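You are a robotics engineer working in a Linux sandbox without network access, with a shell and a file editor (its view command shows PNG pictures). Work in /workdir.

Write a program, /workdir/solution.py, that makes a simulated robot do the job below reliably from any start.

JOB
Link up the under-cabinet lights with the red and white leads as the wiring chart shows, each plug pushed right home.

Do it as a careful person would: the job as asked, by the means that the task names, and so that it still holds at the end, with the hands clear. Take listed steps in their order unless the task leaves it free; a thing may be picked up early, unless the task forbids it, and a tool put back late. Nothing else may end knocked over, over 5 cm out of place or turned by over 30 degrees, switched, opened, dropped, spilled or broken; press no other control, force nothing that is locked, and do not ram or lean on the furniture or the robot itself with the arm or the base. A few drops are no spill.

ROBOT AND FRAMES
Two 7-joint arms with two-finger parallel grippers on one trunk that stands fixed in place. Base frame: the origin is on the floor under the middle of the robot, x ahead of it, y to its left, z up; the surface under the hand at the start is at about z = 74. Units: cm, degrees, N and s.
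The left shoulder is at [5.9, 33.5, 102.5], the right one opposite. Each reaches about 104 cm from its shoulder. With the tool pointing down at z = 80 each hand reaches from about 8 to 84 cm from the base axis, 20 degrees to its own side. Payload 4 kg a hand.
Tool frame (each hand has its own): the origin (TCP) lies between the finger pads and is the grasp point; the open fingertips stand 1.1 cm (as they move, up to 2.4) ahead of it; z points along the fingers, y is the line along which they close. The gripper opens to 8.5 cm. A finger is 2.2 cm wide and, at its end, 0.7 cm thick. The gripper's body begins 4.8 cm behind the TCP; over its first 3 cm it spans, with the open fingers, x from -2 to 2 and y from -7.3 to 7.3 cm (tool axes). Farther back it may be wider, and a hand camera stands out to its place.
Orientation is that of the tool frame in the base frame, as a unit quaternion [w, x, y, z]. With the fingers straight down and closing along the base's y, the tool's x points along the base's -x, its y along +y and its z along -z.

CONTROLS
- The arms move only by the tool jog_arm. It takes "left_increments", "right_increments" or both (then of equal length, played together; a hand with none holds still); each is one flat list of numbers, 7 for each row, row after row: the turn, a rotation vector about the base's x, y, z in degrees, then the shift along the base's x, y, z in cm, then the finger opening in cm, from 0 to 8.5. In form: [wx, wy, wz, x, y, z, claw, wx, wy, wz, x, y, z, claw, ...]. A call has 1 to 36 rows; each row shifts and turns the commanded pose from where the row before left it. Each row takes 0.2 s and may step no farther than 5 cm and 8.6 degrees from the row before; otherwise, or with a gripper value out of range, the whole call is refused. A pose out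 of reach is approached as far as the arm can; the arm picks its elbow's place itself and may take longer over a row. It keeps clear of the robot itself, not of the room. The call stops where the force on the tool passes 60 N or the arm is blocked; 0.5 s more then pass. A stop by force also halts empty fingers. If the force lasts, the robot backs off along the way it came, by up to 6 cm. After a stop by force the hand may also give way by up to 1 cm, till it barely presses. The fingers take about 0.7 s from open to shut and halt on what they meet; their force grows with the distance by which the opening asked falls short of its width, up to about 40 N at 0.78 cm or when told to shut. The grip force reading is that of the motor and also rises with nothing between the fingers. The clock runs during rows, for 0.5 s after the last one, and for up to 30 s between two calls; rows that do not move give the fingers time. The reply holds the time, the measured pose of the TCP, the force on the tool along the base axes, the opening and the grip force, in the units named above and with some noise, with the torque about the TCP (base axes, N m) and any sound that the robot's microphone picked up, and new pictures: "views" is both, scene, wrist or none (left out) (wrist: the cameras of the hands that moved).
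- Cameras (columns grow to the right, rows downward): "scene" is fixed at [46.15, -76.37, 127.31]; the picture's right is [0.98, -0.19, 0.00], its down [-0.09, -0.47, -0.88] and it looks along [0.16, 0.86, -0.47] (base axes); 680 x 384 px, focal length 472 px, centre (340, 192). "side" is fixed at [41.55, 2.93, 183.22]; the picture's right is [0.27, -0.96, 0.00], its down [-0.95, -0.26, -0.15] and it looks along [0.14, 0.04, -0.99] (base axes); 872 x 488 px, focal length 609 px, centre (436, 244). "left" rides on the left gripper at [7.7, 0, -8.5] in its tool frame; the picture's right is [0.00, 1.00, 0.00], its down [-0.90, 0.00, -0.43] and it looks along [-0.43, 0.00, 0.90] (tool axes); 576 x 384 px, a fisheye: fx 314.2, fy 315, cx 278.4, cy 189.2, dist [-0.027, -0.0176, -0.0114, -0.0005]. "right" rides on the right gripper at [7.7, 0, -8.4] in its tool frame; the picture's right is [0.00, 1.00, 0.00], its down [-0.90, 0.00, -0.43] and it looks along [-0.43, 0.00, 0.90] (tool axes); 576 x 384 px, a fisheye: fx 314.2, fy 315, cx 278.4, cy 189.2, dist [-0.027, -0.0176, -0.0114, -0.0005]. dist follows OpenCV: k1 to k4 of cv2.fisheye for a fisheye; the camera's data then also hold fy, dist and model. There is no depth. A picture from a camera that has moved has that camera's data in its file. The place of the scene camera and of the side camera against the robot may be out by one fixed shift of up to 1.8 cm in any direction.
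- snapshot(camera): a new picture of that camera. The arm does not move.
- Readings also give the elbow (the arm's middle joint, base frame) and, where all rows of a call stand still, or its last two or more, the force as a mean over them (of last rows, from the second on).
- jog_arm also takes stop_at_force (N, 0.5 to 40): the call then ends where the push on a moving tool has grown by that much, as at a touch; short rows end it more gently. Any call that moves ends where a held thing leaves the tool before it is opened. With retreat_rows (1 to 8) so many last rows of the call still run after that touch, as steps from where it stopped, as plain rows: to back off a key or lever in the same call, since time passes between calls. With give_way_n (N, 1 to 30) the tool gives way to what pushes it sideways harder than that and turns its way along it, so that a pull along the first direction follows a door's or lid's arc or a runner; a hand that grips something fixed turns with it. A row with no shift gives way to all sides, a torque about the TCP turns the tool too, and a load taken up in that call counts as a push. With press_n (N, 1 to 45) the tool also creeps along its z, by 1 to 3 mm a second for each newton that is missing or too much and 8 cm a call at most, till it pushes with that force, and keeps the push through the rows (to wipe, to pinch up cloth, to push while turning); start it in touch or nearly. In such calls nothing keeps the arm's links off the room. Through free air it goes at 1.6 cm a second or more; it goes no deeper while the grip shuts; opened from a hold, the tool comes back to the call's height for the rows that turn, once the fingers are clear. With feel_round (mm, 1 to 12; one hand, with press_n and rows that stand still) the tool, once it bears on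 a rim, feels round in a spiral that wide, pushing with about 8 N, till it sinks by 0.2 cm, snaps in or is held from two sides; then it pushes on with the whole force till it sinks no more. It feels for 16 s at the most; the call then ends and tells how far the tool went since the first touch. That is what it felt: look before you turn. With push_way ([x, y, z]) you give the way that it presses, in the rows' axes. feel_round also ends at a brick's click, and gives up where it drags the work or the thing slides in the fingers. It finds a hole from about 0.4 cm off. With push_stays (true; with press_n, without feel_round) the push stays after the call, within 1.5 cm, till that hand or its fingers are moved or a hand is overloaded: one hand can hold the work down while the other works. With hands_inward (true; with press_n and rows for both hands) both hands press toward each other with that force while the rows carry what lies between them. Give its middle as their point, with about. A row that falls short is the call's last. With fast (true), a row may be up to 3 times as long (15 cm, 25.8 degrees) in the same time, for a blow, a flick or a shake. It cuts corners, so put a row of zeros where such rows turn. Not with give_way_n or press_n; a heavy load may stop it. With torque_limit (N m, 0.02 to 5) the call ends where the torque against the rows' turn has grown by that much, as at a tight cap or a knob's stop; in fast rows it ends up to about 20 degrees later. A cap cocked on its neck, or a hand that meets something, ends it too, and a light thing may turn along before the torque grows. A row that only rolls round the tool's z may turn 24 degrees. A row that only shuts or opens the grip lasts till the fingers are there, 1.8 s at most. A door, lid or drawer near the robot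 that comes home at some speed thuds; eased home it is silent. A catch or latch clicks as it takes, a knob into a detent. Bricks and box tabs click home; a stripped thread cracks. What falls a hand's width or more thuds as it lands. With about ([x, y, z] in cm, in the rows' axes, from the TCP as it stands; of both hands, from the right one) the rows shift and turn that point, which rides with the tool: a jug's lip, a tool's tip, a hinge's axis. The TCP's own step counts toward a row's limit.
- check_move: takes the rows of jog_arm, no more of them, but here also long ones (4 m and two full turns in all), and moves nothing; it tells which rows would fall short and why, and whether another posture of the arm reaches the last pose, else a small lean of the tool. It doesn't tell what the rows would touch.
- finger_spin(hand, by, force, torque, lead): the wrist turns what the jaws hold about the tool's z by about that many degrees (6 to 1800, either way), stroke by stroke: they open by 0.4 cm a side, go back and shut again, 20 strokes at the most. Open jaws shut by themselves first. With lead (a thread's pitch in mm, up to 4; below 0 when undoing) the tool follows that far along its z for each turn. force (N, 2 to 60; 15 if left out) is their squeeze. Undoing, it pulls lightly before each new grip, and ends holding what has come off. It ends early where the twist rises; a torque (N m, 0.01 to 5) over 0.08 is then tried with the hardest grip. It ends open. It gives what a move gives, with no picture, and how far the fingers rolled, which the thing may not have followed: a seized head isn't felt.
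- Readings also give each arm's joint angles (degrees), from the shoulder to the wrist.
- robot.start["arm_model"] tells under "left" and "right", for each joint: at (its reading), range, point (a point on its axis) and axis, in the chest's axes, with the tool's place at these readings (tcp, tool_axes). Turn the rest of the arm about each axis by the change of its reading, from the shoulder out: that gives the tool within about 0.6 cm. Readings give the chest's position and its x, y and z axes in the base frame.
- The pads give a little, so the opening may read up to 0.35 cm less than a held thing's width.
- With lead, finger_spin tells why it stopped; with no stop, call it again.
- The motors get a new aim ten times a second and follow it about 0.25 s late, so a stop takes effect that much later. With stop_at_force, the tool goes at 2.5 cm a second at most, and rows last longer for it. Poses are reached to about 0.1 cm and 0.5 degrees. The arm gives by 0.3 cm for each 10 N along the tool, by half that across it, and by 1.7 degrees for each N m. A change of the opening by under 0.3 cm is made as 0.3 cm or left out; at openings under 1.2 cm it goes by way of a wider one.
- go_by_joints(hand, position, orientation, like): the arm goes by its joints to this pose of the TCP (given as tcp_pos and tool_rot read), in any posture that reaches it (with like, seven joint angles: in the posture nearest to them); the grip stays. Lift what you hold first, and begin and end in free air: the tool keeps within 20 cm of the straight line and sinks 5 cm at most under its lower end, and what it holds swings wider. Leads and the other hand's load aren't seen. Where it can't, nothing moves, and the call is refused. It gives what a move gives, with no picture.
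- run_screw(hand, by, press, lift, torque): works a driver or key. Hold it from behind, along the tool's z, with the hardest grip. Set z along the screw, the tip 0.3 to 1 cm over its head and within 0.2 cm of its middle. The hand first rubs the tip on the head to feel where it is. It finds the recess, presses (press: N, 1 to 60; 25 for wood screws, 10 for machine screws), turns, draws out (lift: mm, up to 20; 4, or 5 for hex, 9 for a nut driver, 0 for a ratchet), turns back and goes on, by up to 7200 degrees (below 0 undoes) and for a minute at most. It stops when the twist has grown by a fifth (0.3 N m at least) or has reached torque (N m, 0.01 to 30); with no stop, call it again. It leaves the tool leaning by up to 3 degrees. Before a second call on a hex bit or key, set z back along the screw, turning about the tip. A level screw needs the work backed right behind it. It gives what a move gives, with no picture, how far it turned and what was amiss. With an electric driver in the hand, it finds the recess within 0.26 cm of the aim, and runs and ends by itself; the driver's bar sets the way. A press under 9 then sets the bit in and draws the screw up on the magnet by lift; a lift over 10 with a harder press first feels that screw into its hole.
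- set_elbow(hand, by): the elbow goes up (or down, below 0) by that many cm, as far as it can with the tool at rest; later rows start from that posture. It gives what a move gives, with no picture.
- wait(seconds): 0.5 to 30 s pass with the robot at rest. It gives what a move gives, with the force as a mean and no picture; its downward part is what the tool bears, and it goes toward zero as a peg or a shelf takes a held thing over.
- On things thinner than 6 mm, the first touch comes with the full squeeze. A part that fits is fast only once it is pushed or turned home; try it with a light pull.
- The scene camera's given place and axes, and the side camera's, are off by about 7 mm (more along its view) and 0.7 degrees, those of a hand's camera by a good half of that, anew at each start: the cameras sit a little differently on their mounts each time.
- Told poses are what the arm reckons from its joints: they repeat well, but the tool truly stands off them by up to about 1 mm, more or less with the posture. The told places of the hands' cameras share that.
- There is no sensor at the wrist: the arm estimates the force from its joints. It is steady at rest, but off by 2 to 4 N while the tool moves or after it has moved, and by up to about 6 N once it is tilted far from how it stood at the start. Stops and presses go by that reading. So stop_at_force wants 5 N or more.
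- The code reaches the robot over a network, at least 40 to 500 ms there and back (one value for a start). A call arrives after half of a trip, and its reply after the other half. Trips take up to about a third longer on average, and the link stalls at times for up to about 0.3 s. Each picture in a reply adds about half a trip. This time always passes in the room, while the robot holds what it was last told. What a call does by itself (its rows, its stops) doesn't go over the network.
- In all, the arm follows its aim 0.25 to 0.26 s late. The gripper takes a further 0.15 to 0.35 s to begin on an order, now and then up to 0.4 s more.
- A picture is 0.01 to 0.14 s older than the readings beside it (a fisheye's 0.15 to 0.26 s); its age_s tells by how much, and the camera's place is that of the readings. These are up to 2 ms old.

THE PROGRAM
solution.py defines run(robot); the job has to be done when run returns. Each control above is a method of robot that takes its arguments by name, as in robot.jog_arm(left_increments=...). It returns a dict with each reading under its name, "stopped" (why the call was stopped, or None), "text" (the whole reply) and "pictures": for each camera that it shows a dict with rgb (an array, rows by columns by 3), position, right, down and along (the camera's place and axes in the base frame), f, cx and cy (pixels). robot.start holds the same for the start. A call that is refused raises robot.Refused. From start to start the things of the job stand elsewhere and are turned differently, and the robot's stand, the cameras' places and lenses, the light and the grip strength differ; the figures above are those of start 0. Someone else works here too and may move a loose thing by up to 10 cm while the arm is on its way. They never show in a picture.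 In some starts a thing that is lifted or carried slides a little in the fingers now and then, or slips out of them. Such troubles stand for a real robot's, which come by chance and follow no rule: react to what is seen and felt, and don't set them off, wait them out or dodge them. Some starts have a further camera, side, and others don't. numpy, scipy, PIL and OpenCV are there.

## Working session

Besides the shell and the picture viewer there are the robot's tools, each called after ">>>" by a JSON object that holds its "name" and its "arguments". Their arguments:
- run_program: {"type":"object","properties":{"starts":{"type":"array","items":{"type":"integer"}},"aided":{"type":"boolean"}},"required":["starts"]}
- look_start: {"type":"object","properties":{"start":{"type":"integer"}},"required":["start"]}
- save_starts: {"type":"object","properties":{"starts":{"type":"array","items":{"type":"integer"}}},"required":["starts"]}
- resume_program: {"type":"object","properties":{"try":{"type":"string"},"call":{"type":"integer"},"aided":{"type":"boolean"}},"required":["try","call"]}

Start 0 reads:
time: 0.0
left_tcp_pos: [48.7, 24.1, 106.56]
left_tool_rot: [0.001, 0.0, 1.0, -0.002]
left_ft_force: [0.0, 0.0, 0.0]
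left_wrist_torque: [0.0, 0.0, 0.0]
left_gripper_width: 8.52
left_grip_force: 0.1
left_joint angles: [-11.9, 20.8, -34.3, 81.1, 11.5, 81.5, 157.7]
left_elbow: [20.1, 36.69, 141.89]
right_tcp_pos: [43.8, -14.1, 109.39]
right_tool_rot: [0.0, -0.001, 1.0, 0.0]
right_ft_force: [0.0, 0.0, 0.0]
right_wrist_torque: [0.0, 0.0, 0.0]
right_gripper_width: 8.52
right_grip_force: 0.0
right_joint angles: [3.9, 17.8, -31.9, 79.2, 9.4, 85.6, 144.7]
right_elbow: [18.59, -32.82, 142.59]
chest position: [0.01, -0.0, 102.48]
chest axes: [[1.0, 0.0004, 0.0], [-0.0004, 1.0, 0.0], [0.0, 0.0, 1.0]]
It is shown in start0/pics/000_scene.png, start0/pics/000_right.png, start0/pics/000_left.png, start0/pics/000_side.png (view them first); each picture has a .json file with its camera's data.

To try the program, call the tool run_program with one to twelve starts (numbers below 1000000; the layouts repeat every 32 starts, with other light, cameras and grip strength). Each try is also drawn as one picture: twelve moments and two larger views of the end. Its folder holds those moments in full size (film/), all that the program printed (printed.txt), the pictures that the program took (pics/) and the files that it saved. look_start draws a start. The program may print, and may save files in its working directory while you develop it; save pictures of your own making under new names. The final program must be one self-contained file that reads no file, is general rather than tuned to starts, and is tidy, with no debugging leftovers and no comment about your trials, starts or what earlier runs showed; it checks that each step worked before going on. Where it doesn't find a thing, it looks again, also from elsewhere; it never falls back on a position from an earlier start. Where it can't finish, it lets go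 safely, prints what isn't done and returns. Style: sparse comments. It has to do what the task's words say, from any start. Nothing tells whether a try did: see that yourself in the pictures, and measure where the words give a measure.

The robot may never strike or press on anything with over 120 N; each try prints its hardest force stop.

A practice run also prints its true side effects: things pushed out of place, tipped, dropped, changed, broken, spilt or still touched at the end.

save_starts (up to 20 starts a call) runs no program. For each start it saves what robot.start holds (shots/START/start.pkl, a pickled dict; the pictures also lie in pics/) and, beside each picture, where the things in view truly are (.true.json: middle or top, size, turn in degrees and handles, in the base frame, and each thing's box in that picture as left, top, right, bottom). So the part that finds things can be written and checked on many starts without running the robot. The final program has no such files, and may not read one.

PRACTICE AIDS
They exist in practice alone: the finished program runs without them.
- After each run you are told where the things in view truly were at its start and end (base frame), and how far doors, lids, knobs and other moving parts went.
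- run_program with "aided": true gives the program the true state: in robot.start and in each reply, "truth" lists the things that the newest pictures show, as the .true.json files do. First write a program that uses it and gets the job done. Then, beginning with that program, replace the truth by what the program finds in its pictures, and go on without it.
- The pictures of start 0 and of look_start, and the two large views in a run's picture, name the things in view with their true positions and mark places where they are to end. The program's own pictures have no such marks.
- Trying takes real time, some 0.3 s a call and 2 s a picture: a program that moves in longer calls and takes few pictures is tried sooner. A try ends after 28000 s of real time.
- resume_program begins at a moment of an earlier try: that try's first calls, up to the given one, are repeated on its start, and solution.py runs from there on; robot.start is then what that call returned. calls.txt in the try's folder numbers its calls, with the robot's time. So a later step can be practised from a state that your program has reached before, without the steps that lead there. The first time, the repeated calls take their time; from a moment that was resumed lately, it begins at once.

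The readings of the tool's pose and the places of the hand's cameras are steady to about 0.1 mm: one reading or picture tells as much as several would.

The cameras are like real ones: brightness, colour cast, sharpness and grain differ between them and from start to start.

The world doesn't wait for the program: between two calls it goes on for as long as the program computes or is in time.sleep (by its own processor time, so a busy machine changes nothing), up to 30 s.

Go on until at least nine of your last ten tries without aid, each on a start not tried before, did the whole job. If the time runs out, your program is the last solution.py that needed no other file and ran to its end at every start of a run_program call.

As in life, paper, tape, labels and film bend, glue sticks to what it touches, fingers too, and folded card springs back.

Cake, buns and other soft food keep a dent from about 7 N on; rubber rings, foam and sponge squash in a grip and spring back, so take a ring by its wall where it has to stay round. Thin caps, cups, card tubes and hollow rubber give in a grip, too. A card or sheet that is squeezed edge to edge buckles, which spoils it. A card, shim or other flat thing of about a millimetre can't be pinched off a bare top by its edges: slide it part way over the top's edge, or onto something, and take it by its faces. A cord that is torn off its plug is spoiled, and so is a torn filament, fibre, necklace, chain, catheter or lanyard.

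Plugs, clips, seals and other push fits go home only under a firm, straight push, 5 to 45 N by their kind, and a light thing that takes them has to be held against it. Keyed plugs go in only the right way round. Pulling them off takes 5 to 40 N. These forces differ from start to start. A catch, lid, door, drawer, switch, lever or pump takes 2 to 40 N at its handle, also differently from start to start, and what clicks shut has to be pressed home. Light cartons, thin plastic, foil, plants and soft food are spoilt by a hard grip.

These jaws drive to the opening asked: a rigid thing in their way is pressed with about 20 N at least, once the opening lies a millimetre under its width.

```bash
cd /workdir && ls -laR . | head -50 && for f in start0/pics/*.json; do echo $f; cat $f; echo; done; nproc; free -g; python3 -c "import sys, cv2, scipy, numpy; print(sys.version, cv2.__version__, scipy.__version__, numpy.__version__)"; pip list 2>/dev/null
```

```text
.:
total 16
drwxr-xr-x  4 agent agent 4096 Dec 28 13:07 .
drwxr-xr-x 22 root  root  4096 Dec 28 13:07 ..
drwxr-xr-x  2 agent agent 4096 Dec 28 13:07 pics
drwxr-xr-x  3 agent agent 4096 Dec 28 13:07 start0

./pics:
total 8
drwxr-xr-x 2 agent agent 4096 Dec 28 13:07 .
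drwxr-xr-x 4 agent agent 4096 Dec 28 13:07 ..

./start0:
total 12
drwxr-xr-x 3 agent agent 4096 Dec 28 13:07 .
drwxr-xr-x 4 agent agent 4096 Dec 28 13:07 ..
drwxr-xr-x 2 agent agent 4096 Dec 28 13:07 pics

./start0/pics:
total 1688
drwxr-xr-x 2 agent agent   4096 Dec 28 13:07 .
drwxr-xr-x 3 agent agent   4096 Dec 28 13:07 ..
-rw-r--r-- 1 agent agent    271 Jan  1  1970 000_left.json
-rw-r--r-- 1 agent agent 330407 Jan  1  1970 000_left.png
-rw-r--r-- 1 agent agent    273 Jan  1  1970 000_right.json
-rw-r--r-- 1 agent agent 312899 Jan  1  1970 000_right.png
-rw-r--r-- 1 agent agent    194 Jan  1  1970 000_scene.json
-rw-r--r-- 1 agent agent 422932 Jan  1  1970 000_scene.png
-rw-r--r-- 1 agent agent    194 Jan  1  1970 000_side.json
-rw-r--r-- 1 agent agent 628610 Jan  1  1970 000_side.png
start0/pics/000_left.json
{"position": [41.07, 24.12, 115.0], "right": [-0.0012, 1.0, -0.004], "down": [0.9024, 0.0028, 0.4308], "along": [0.4308, -0.0031, -0.9024], "f": 314.2, "cx": 278.4, "cy": 189.2, "fy": 315.0, "dist": [-0.027, -0.0176, -0.0114, -0.0005], "model": "fisheye", "age_s": 0.232}
start0/pics/000_right.json
{"position": [36.17, -14.12, 117.83], "right": [-0.0018, 1.0, -0.0009], "down": [0.9027, 0.002, 0.4301], "along": [0.4301, -0.0001, -0.9027], "f": 314.2, "cx": 278.4, "cy": 189.2, "fy": 315.0, "dist": [-0.027, -0.0176, -0.0114, -0.0005], "model": "fisheye", "age_s": 0.188}
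start0/pics/000_scene.json
{"position": [46.15, -76.37, 127.31], "right": [0.9826, -0.1857, 0.0], "down": [-0.0882, -0.4667, -0.88], "along": [0.1634, 0.8647, -0.4749], "f": 472.0, "cx": 340.0, "cy": 192.0, "age_s": 0.04}
start0/pics/000_side.json
{"position": [41.55, 2.93, 183.22], "right": [0.2658, -0.964, 0.0], "down": [-0.9534, -0.2629, -0.1483], "along": [0.1429, 0.0394, -0.9889], "f": 609.0, "cx": 436.0, "cy": 244.0, "age_s": 0.022}
2
               total        used        free      shared  buff/cache   available
Mem:               3           0           3           0           0           3
Swap:              0           0           0
3.13.15 (main, Aug  5 2026, 12:25:43) [GCC 15.3.0] 4.12.0 1.16.1 2.3.5
```

View /workdir/start0/pics/000_scene.png

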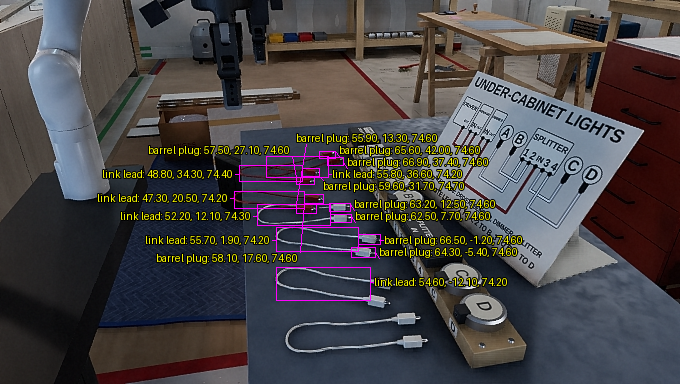

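View /workdir/start0/pics/000_right.png

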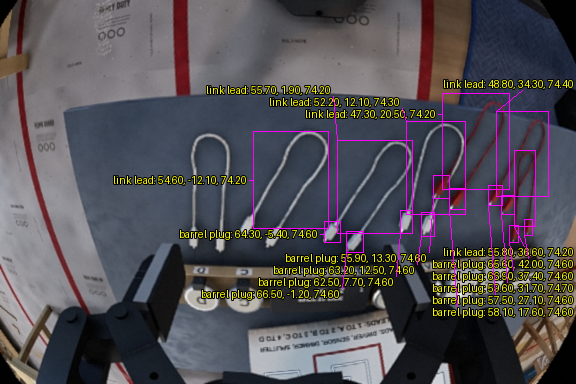

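View /workdir/start0/pics/000_left.png

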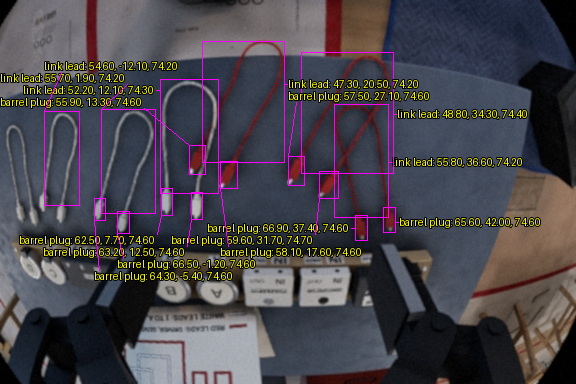

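View /workdir/start0/pics/000_side.png

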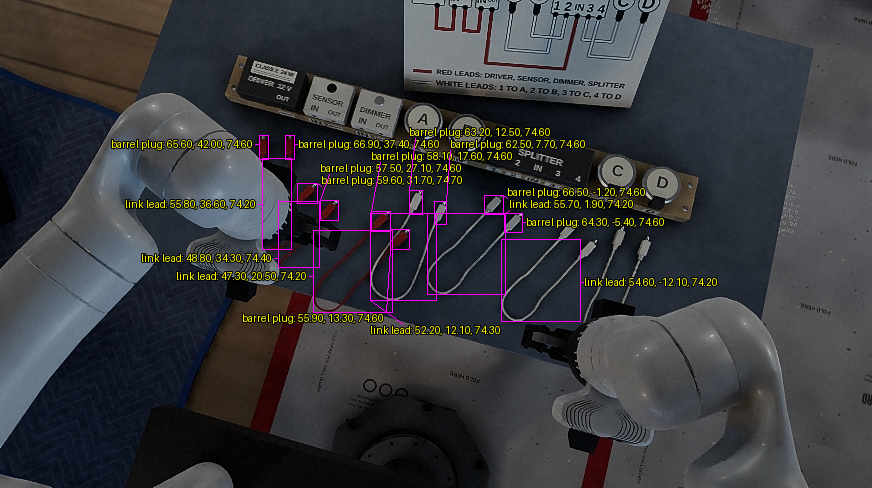

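>>> {"name": "save_starts", "arguments": {"starts": [0,1,2,3,4,5,6,7,8,9,10,11,12,13,14,15,16,17,18,19]}}

```text
shots/0: start.pkl, pics/000_scene.true.json, pics/000_right.true.json, pics/000_left.true.json, pics/000_side.true.json
shots/1: start.pkl, pics/000_scene.true.json, pics/000_right.true.json, pics/000_left.true.json, pics/000_side.true.json
shots/2: start.pkl, pics/000_scene.true.json, pics/000_right.true.json, pics/000_left.true.json, pics/000_side.true.json
shots/3: start.pkl, pics/000_scene.true.json, pics/000_right.true.json, pics/000_left.true.json, pics/000_side.true.json
shots/4: start.pkl, pics/000_scene.true.json, pics/000_right.true.json, pics/000_left.true.json, pics/000_side.true.json
shots/5: start.pkl, pics/000_scene.true.json, pics/000_right.true.json, pics/000_left.true.json, pics/000_side.true.json
shots/6: start.pkl, pics/000_scene.true.json, pics/000_right.true.json, pics/000_left.true.json, pics/000_side.true.json
shots/7: start.pkl, pics/000_scene.true.json, pics/000_right.true.json, pics/000_left.true.json, pics/000_side.true.json
shots/8: start.pkl, pics/000_scene.true.json, pics/000_right.true.json, pics/000_left.true.json, pics/000_side.true.json
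shots/9: start.pkl, pics/000_scene.true.json, pics/000_right.true.json, pics/000_left.true.json, pics/000_side.true.json
shots/10: start.pkl, pics/000_scene.true.json, pics/000_right.true.json, pics/000_left.true.json, pics/000_side.true.json
shots/11: start.pkl, pics/000_scene.true.json, pics/000_right.true.json, pics/000_left.true.json, pics/000_side.true.json
shots/12: start.pkl, pics/000_scene.true.json, pics/000_right.true.json, pics/000_left.true.json, pics/000_side.true.json
shots/13: start.pkl, pics/000_scene.true.json, pics/000_right.true.json, pics/000_left.true.json, pics/000_side.true.json
shots/14: start.pkl, pics/000_scene.true.json, pics/000_right.true.json, pics/000_left.true.json, pics/000_side.true.json
shots/15: start.pkl, pics/000_scene.true.json, pics/000_right.true.json, pics/000_left.true.json, pics/000_side.true.json
shots/16: start.pkl, pics/000_scene.true.json, pics/000_right.true.json, pics/000_left.true.json, pics/000_side.true.json
shots/17: start.pkl, pics/000_scene.true.json, pics/000_right.true.json, pics/000_left.true.json, pics/000_side.true.json
shots/18: start.pkl, pics/000_scene.true.json, pics/000_right.true.json, pics/000_left.true.json, pics/000_side.true.json
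shots/19: start.pkl, pics/000_scene.true.json, pics/000_right.true.json, pics/000_left.true.json, pics/000_side.true.json
```

```bash
cd /workdir && ls -R shots/0 && cat shots/0/pics/000_side.true.json && python3 -c "
import pickle
d=pickle.load(open('shots/0/start.pkl','rb'))
for k,v in d.items():
    if k=='pictures':
        for c,p in v.items(): print(c,{a:(b.shape if hasattr(b,'shape') and a=='rgb' else b) for a,b in p.items()})
    else: print(k,repr(v))
"
```

```text
shots/0:
pics
start.pkl

shots/0/pics:
000_left.json
000_left.png
000_left.true.json
000_right.json
000_right.png
000_right.true.json
000_scene.json
000_scene.png
000_scene.true.json
000_side.json
000_side.png
000_side.true.json
{"time_s": 0.0, "things": [{"name": "link lead", "centre": [55.8, 36.6, 74.2], "corners": [[48.6, 35.9, 74.2], [50.0, 32.5, 74.2], [65.0, 36.8, 74.6], [63.6, 41.4, 74.6]], "top_z": 74.6, "box": [262, 158, 291, 249]}, {"name": "barrel plug", "centre": [65.6, 42.0, 74.6], "size": [1.3, 1.3, 4.6], "yaw": -73.0, "tilt": 90, "foot_top_z": [74.0, 75.3], "box": [259, 135, 268, 159]}, {"name": "barrel plug", "centre": [66.9, 37.4, 74.6], "size": [1.3, 1.3, 4.6], "yaw": -73.0, "tilt": 90, "foot_top_z": [74.0, 75.3], "box": [285, 135, 294, 159]}, {"name": "link lead", "centre": [48.8, 34.3, 74.4], "corners": [[41.9, 35.3, 74.2], [55.6, 27.9, 74.6], [57.7, 32.7, 74.7], [43.4, 38.9, 74.3]], "top_z": 74.7, "box": [278, 201, 319, 267]}, {"name": "barrel plug", "centre": [59.6, 31.7, 74.7], "size": [1.3, 1.3, 4.6], "yaw": -118.0, "tilt": 89, "foot_top_z": [74.0, 75.4], "box": [297, 183, 317, 203]}, {"name": "barrel plug", "centre": [57.5, 27.1, 74.6], "size": [1.3, 1.3, 4.6], "yaw": -113.0, "tilt": 90, "foot_top_z": [74.0, 75.3], "box": [320, 200, 338, 220]}, {"name": "link lead", "centre":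 [47.3, 20.5, 74.2], "corners": [[40.4, 21.6, 74.2], [54.1, 14.3, 74.6], [56.3, 18.5, 74.6], [42.1, 25.1, 74.2]], "top_z": 74.6, "box": [313, 230, 392, 312]}, {"name": "barrel plug", "centre": [58.1, 17.6, 74.6], "size": [1.3, 1.3, 4.6], "yaw": -118.0, "tilt": 90, "foot_top_z": [74.0, 75.3], "box": [371, 211, 390, 231]}, {"name": "barrel plug", "centre": [55.9, 13.3, 74.6], "size": [1.3, 1.3, 4.6], "yaw": -118.0, "tilt": 90, "foot_top_z": [74.0, 75.3], "box": [390, 229, 409, 249]}, {"name": "link lead", "centre": [52.2, 12.1, 74.3], "corners": [[45.7, 10.7, 74.2], [60.4, 8.1, 74.6], [61.2, 12.8, 74.6], [46.7, 15.8, 74.4]], "top_z": 74.6, "box": [370, 213, 436, 300]}, {"name": "barrel plug", "centre": [63.2, 12.5, 74.6], "size": [1.3, 1.3, 4.6], "yaw": -99.0, "tilt": 90, "foot_top_z": [74.0, 75.3], "box": [409, 190, 422, 214]}, {"name": "barrel plug", "centre": [62.5, 7.7, 74.6], "size": [1.3, 1.3, 4.6], "yaw": -99.0, "tilt": 90, "foot_top_z": [74.0, 75.3], "box": [434, 201, 446, 224]}, {"name": "link lead", "centre": [55.7, 1.9, 74.2], "corners": [[48.6, 3.5, 74.2], [62.4, -4.4, 74.6], [64.7, -0.2, 74.6], [50.5, 6.7, 74.2]], "top_z": 74.6, "box": [427, 213, 505, 294]}, {"name": "barrel plug", "centre": [66.5, -1.2, 74.6], "size": [1.3, 1.3, 4.6], "yaw": -118.0, "tilt": 90, "foot_top_z": [74.0, 75.3], "box": [484, 195, 503, 214]}, {"name": "barrel plug", "centre": [64.3, -5.4, 74.6], "size": [1.3, 1.3, 4.6], "yaw": -118.0, "tilt": 90, "foot_top_z": [74.0, 75.3], "box": [504, 213, 522, 232]}, {"name": "link lead", "centre": [54.6, -12.1, 74.2], "corners": [[47.6, -10.4, 74.2], [61.3, -18.4, 74.6], [63.6, -14.2, 74.6], [49.4, -7.3, 74.2]], "top_z": 74.6, "box": [501, 239, 580, 321]}]}stopped None
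text 'time: 0.0\nleft_tcp_pos: [48.7, 24.1, 106.56]\nleft_tool_rot: [0.001, 0.0, 1.0, -0.002]\nleft_ft_force: [0.0, 0.0, 0.0]\nleft_wrist_torque: [0.0, 0.0, 0.0]\nleft_gripper_width: 8.52\nleft_grip_force: 0.1\nleft_joint angles: [-11.9, 20.8, -34.3, 81.1, 11.5, 81.5, 157.7]\nleft_elbow: [20.1, 36.69, 141.89]\nright_tcp_pos: [43.8, -14.1, 109.39]\nright_tool_rot: [0.0, -0.001, 1.0, 0.0]\nright_ft_force: [0.0, 0.0, 0.0]\nright_wrist_torque: [0.0, 0.0, 0.0]\nright_gripper_width: 8.52\nright_grip_force: 0.0\nright_joint angles: [3.9, 17.8, -31.9, 79.2, 9.4, 85.6, 144.7]\nright_elbow: [18.59, -32.82, 142.59]\nchest position: [0.01, -0.0, 102.48]\nchest axes: [[1.0, 0.0004, 0.0], [-0.0004, 1.0, 0.0], [0.0, 0.0, 1.0]]'
time 0.0
left_tcp_pos [48.7, 24.1, 106.56]
left_tool_rot [0.001, 0.0, 1.0, -0.002]
left_ft_force [0.0, 0.0, 0.0]
left_wrist_torque [0.0, 0.0, 0.0]
left_gripper_width 8.52
left_grip_force 0.1
left_joint angles [-11.9, 20.8, -34.3, 81.1, 11.5, 81.5, 157.7]
left_elbow [20.1, 36.69, 141.89]
right_tcp_pos [43.8, -14.1, 109.39]
right_tool_rot [0.0, -0.001, 1.0, 0.0]
right_ft_force [0.0, 0.0, 0.0]
right_wrist_torque [0.0, 0.0, 0.0]
right_gripper_width 8.52
right_grip_force 0.0
right_joint angles [3.9, 17.8, -31.9, 79.2, 9.4, 85.6, 144.7]
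right_elbow [18.59, -32.82, 142.59]
chest position [0.01, -0.0, 102.48]
chest axes [[1.0, 0.0004, 0.0], [-0.0004, 1.0, 0.0], [0.0, 0.0, 1.0]]
scene {'position': array([ 46.15, -76.37, 127.31]), 'right': array([ 0.9826, -0.1857,  0.    ]), 'down': array([-0.0882, -0.4667, -0.88  ]), 'along': array([ 0.1634,  0.8647, -0.4749]), 'f': 472.0, 'cx': 340.0, 'cy': 192.0, 'age_s': 0.04, 'rgb': (384, 680, 3)}
right {'position': array([ 36.17, -14.12, 117.83]), 'right': array([-1.8e-03,  1.0e+00, -9.0e-04]), 'down': array([0.9027, 0.002 , 0.4301]), 'along': array([ 4.301e-01, -1.000e-04, -9.027e-01]), 'f': 314.2, 'cx': 278.4, 'cy': 189.2, 'fy': 315.0, 'dist': array([-0.027 , -0.0176, -0.0114, -0.0005]), 'model': 'fisheye', 'age_s': 0.188, 'rgb': (384, 576, 3)}
left {'position': array([ 41.07,  24.12, 115.  ]), 'right': array([-0.0012,  1.    , -0.004 ]), 'down': array([0.9024, 0.0028, 0.4308]), 'along': array([ 0.4308, -0.0031, -0.9024]), 'f': 314.2, 'cx': 278.4, 'cy': 189.2, 'fy': 315.0, 'dist': array([-0.027 , -0.0176, -0.0114, -0.0005]), 'model': 'fisheye', 'age_s': 0.232, 'rgb': (384, 576, 3)}
side {'position': array([ 41.55,   2.93, 183.22]), 'right': array([ 0.2658, -0.964 ,  0.    ]), 'down': array([-0.9534, -0.2629, -0.1483]), 'along': array([ 0.1429,  0.0394, -0.9889]), 'f': 609.0, 'cx': 436.0, 'cy': 244.0, 'age_s': 0.022, 'rgb': (488, 872, 3)}
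arm_model {'left': {'at': [-11.91, 20.77, -34.31, 81.13, 11.49, 81.52, 157.66], 'range': [[-175.0, 175.0], [-126.0, 126.0], [-175.0, 175.0], [2.0, 145.0], [-175.0, 175.0], [-117.0, 117.0], [-175.0, 175.0]], 'point': [[6.0, 33.0, -12.84], [5.89, 33.53, 0.0], [13.06, 35.69, 19.67], [20.13, 36.64, 39.47], [38.99, 28.22, 36.57], [48.68, 24.22, 35.03], [48.69, 24.14, 18.29]], 'axis': [[0.0, 0.0, -1.0], [-0.2064, 0.9785, 0.0], [0.3469, 0.0732, 0.935], [0.3452, 0.917, -0.1999], [0.9151, -0.3762, -0.1452], [0.3798, 0.9251, -0.0029], [0.001, -0.0035, -1.0]], 'slides': [False, False, False, False, False, False, False], 'tcp': [48.7, 24.09, 4.08], 'tool_axes': [[-1.0, -0.0003, -0.001], [-0.0003, 1.0, -0.0036], [0.001, -0.0035, -1.0]]}, 'right': {'at': [3.94, 17.82, -31.9, 79.18, 9.37, 85.61, 144.74], 'range': [[-175.0, 175.0], [-126.0, 126.0], [-175.0, 175.0], [2.0, 145.0], [-175.0, 175.0], [-117.0, 117.0], [-175.0, 175.0]], 'point': [[6.0, -33.0, -12.84], [6.04, -33.54, 0.0], [12.51, -33.73, 20.03], [18.57, -32.77, 40.16], [35.17, -20.24, 38.67], [43.78, -14.12, 37.86], [43.78, -14.11, 21.11]], 'axis': [[0.0, 0.0, 1.0], [-0.0686, 0.9976, 0.0], [-0.3054, -0.021, -0.952], [-0.5602, 0.8124, 0.1618], [-0.8136, -0.5763, 0.0766], [-0.5781, 0.816, -0.0005], [-0.0003, 0.0004, 1.0]], 'slides': [False, False, False, False, False, False, False], 'tcp': [43.78, -14.12, 6.91], 'tool_axes': [[-1.0, -0.001, -0.0003], [-0.001, 1.0, -0.0004], [0.0003, -0.0004, -1.0]]}}
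```

>>> {"name": "save_starts", "arguments": {"starts": [20,21,22,23,24,25,26,27,28,29,30,31]}}

```text
shots/20: start.pkl, pics/000_scene.true.json, pics/000_right.true.json, pics/000_left.true.json, pics/000_side.true.json
shots/21: start.pkl, pics/000_scene.true.json, pics/000_right.true.json, pics/000_left.true.json, pics/000_side.true.json
shots/22: start.pkl, pics/000_scene.true.json, pics/000_right.true.json, pics/000_left.true.json, pics/000_side.true.json
shots/23: start.pkl, pics/000_scene.true.json, pics/000_right.true.json, pics/000_left.true.json, pics/000_side.true.json
shots/24: start.pkl, pics/000_scene.true.json, pics/000_right.true.json, pics/000_left.true.json, pics/000_side.true.json
shots/25: start.pkl, pics/000_scene.true.json, pics/000_right.true.json, pics/000_left.true.json, pics/000_side.true.json
shots/26: start.pkl, pics/000_scene.true.json, pics/000_right.true.json, pics/000_left.true.json, pics/000_side.true.json
shots/27: start.pkl, pics/000_scene.true.json, pics/000_right.true.json, pics/000_left.true.json, pics/000_side.true.json
shots/28: start.pkl, pics/000_scene.true.json, pics/000_right.true.json, pics/000_left.true.json, pics/000_side.true.json
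shots/29: start.pkl, pics/000_scene.true.json, pics/000_right.true.json, pics/000_left.true.json, pics/000_side.true.json
shots/30: start.pkl, pics/000_scene.true.json, pics/000_right.true.json, pics/000_left.true.json, pics/000_side.true.json
shots/31: start.pkl, pics/000_scene.true.json, pics/000_right.true.json, pics/000_left.true.json, pics/000_side.true.json
```

```bash
cd /workdir && mkdir -p v && cat > mont.py <<'E'
import sys,cv2,numpy as np
def mont(files,cols,out,scale=1.0,labels=None):
    ims=[cv2.imread(f) if isinstance(f,str) else f for f in files]
    ims=[cv2.resize(i,None,fx=scale,fy=scale,interpolation=cv2.INTER_AREA if scale<1 else cv2.INTER_CUBIC) for i in ims]
    h=max(i.shape[0] for i in ims);w=max(i.shape[1] for i in ims)
    rows=(len(ims)+cols-1)//cols
    M=np.zeros((h*rows,w*cols,3),np.uint8)
    for k,i in enumerate(ims):
        i=i.copy()
        l=labels[k] if labels else (files[k] if isinstance(files[k],str) else str(k))
        cv2.putText(i,str(l)[-40:],(3,14),0,0.45,(0,255,255),1)
        M[k//cols*h:k//cols*h+i.shape[0],k%cols*w:k%cols*w+i.shape[1]]=i
    cv2.imwrite(out,M)
if __name__=='__main__':
    mont(sys.argv[4:],int(sys.argv[2]),sys.argv[1],float(sys.argv[3]))
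E
python3 mont.py v/a.png 2 1 shots/{0,1,2,3,4,5}/pics/000_side.png; python3 mont.py v/b.png 2 1 shots/{0,1,2,3,4,5}/pics/000_scene.png
```

```text
(no output)
```

View /workdir/v/a.png

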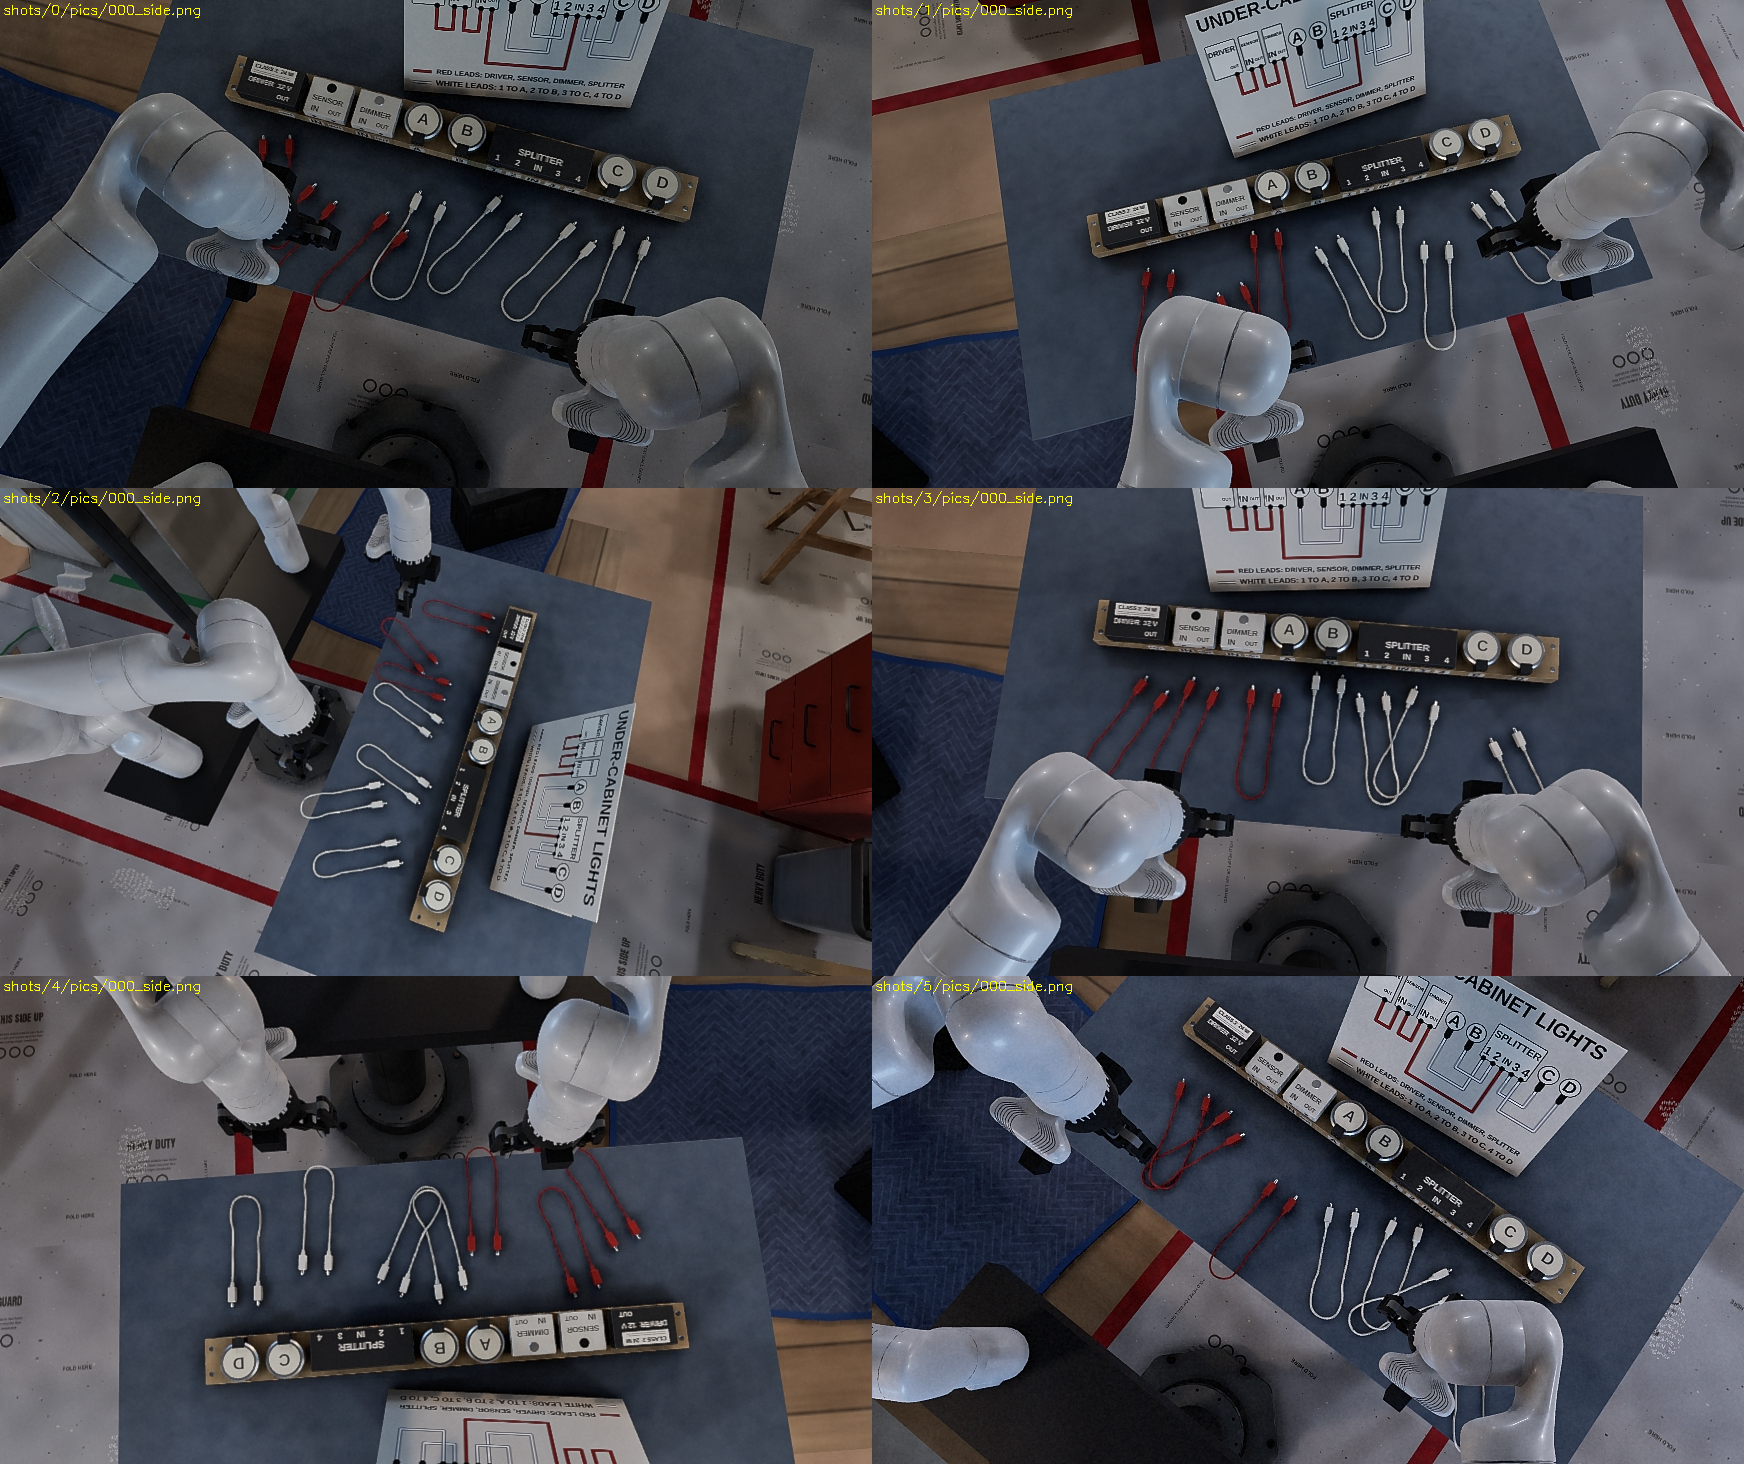

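View /workdir/v/b.png

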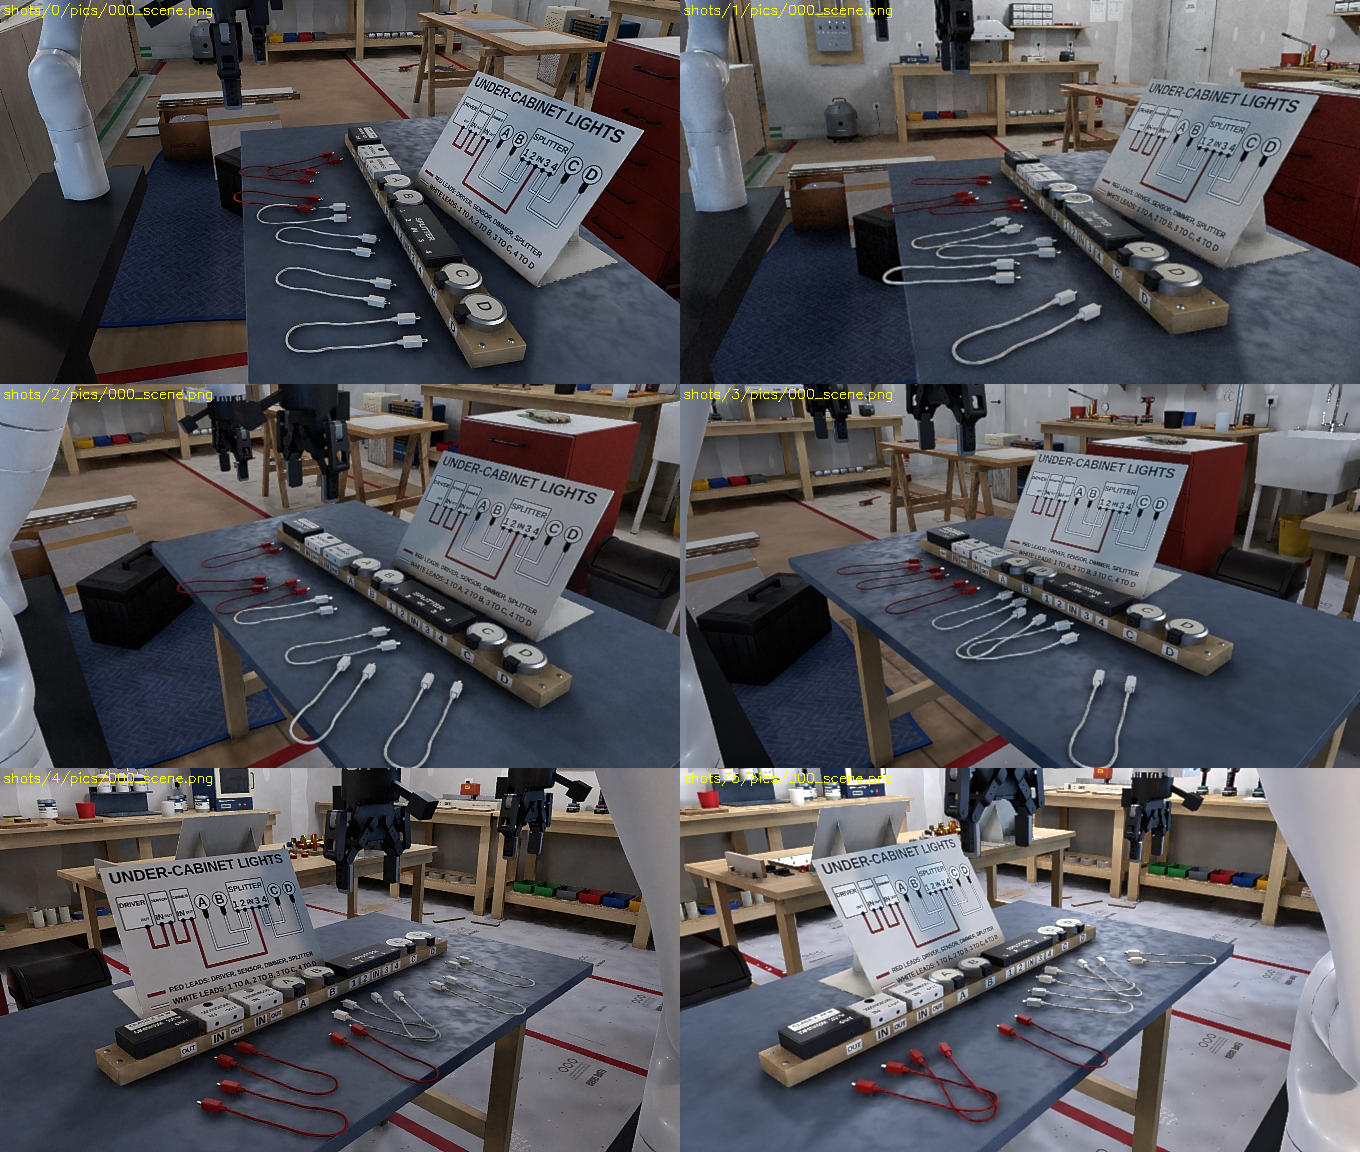

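```bash
cd /workdir && ls shots/*/pics/000_side.png | wc -l; python3 mont.py v/a.png 3 0.75 $(for i in 6 7 8 9 10 11 12 13 14 15 16 17; do ls shots/$i/pics/000_side.png; done); python3 mont.py v/b.png 3 0.75 $(for i in $(seq 18 31); do ls shots/$i/pics/000_side.png; done)
```

```text
32
```

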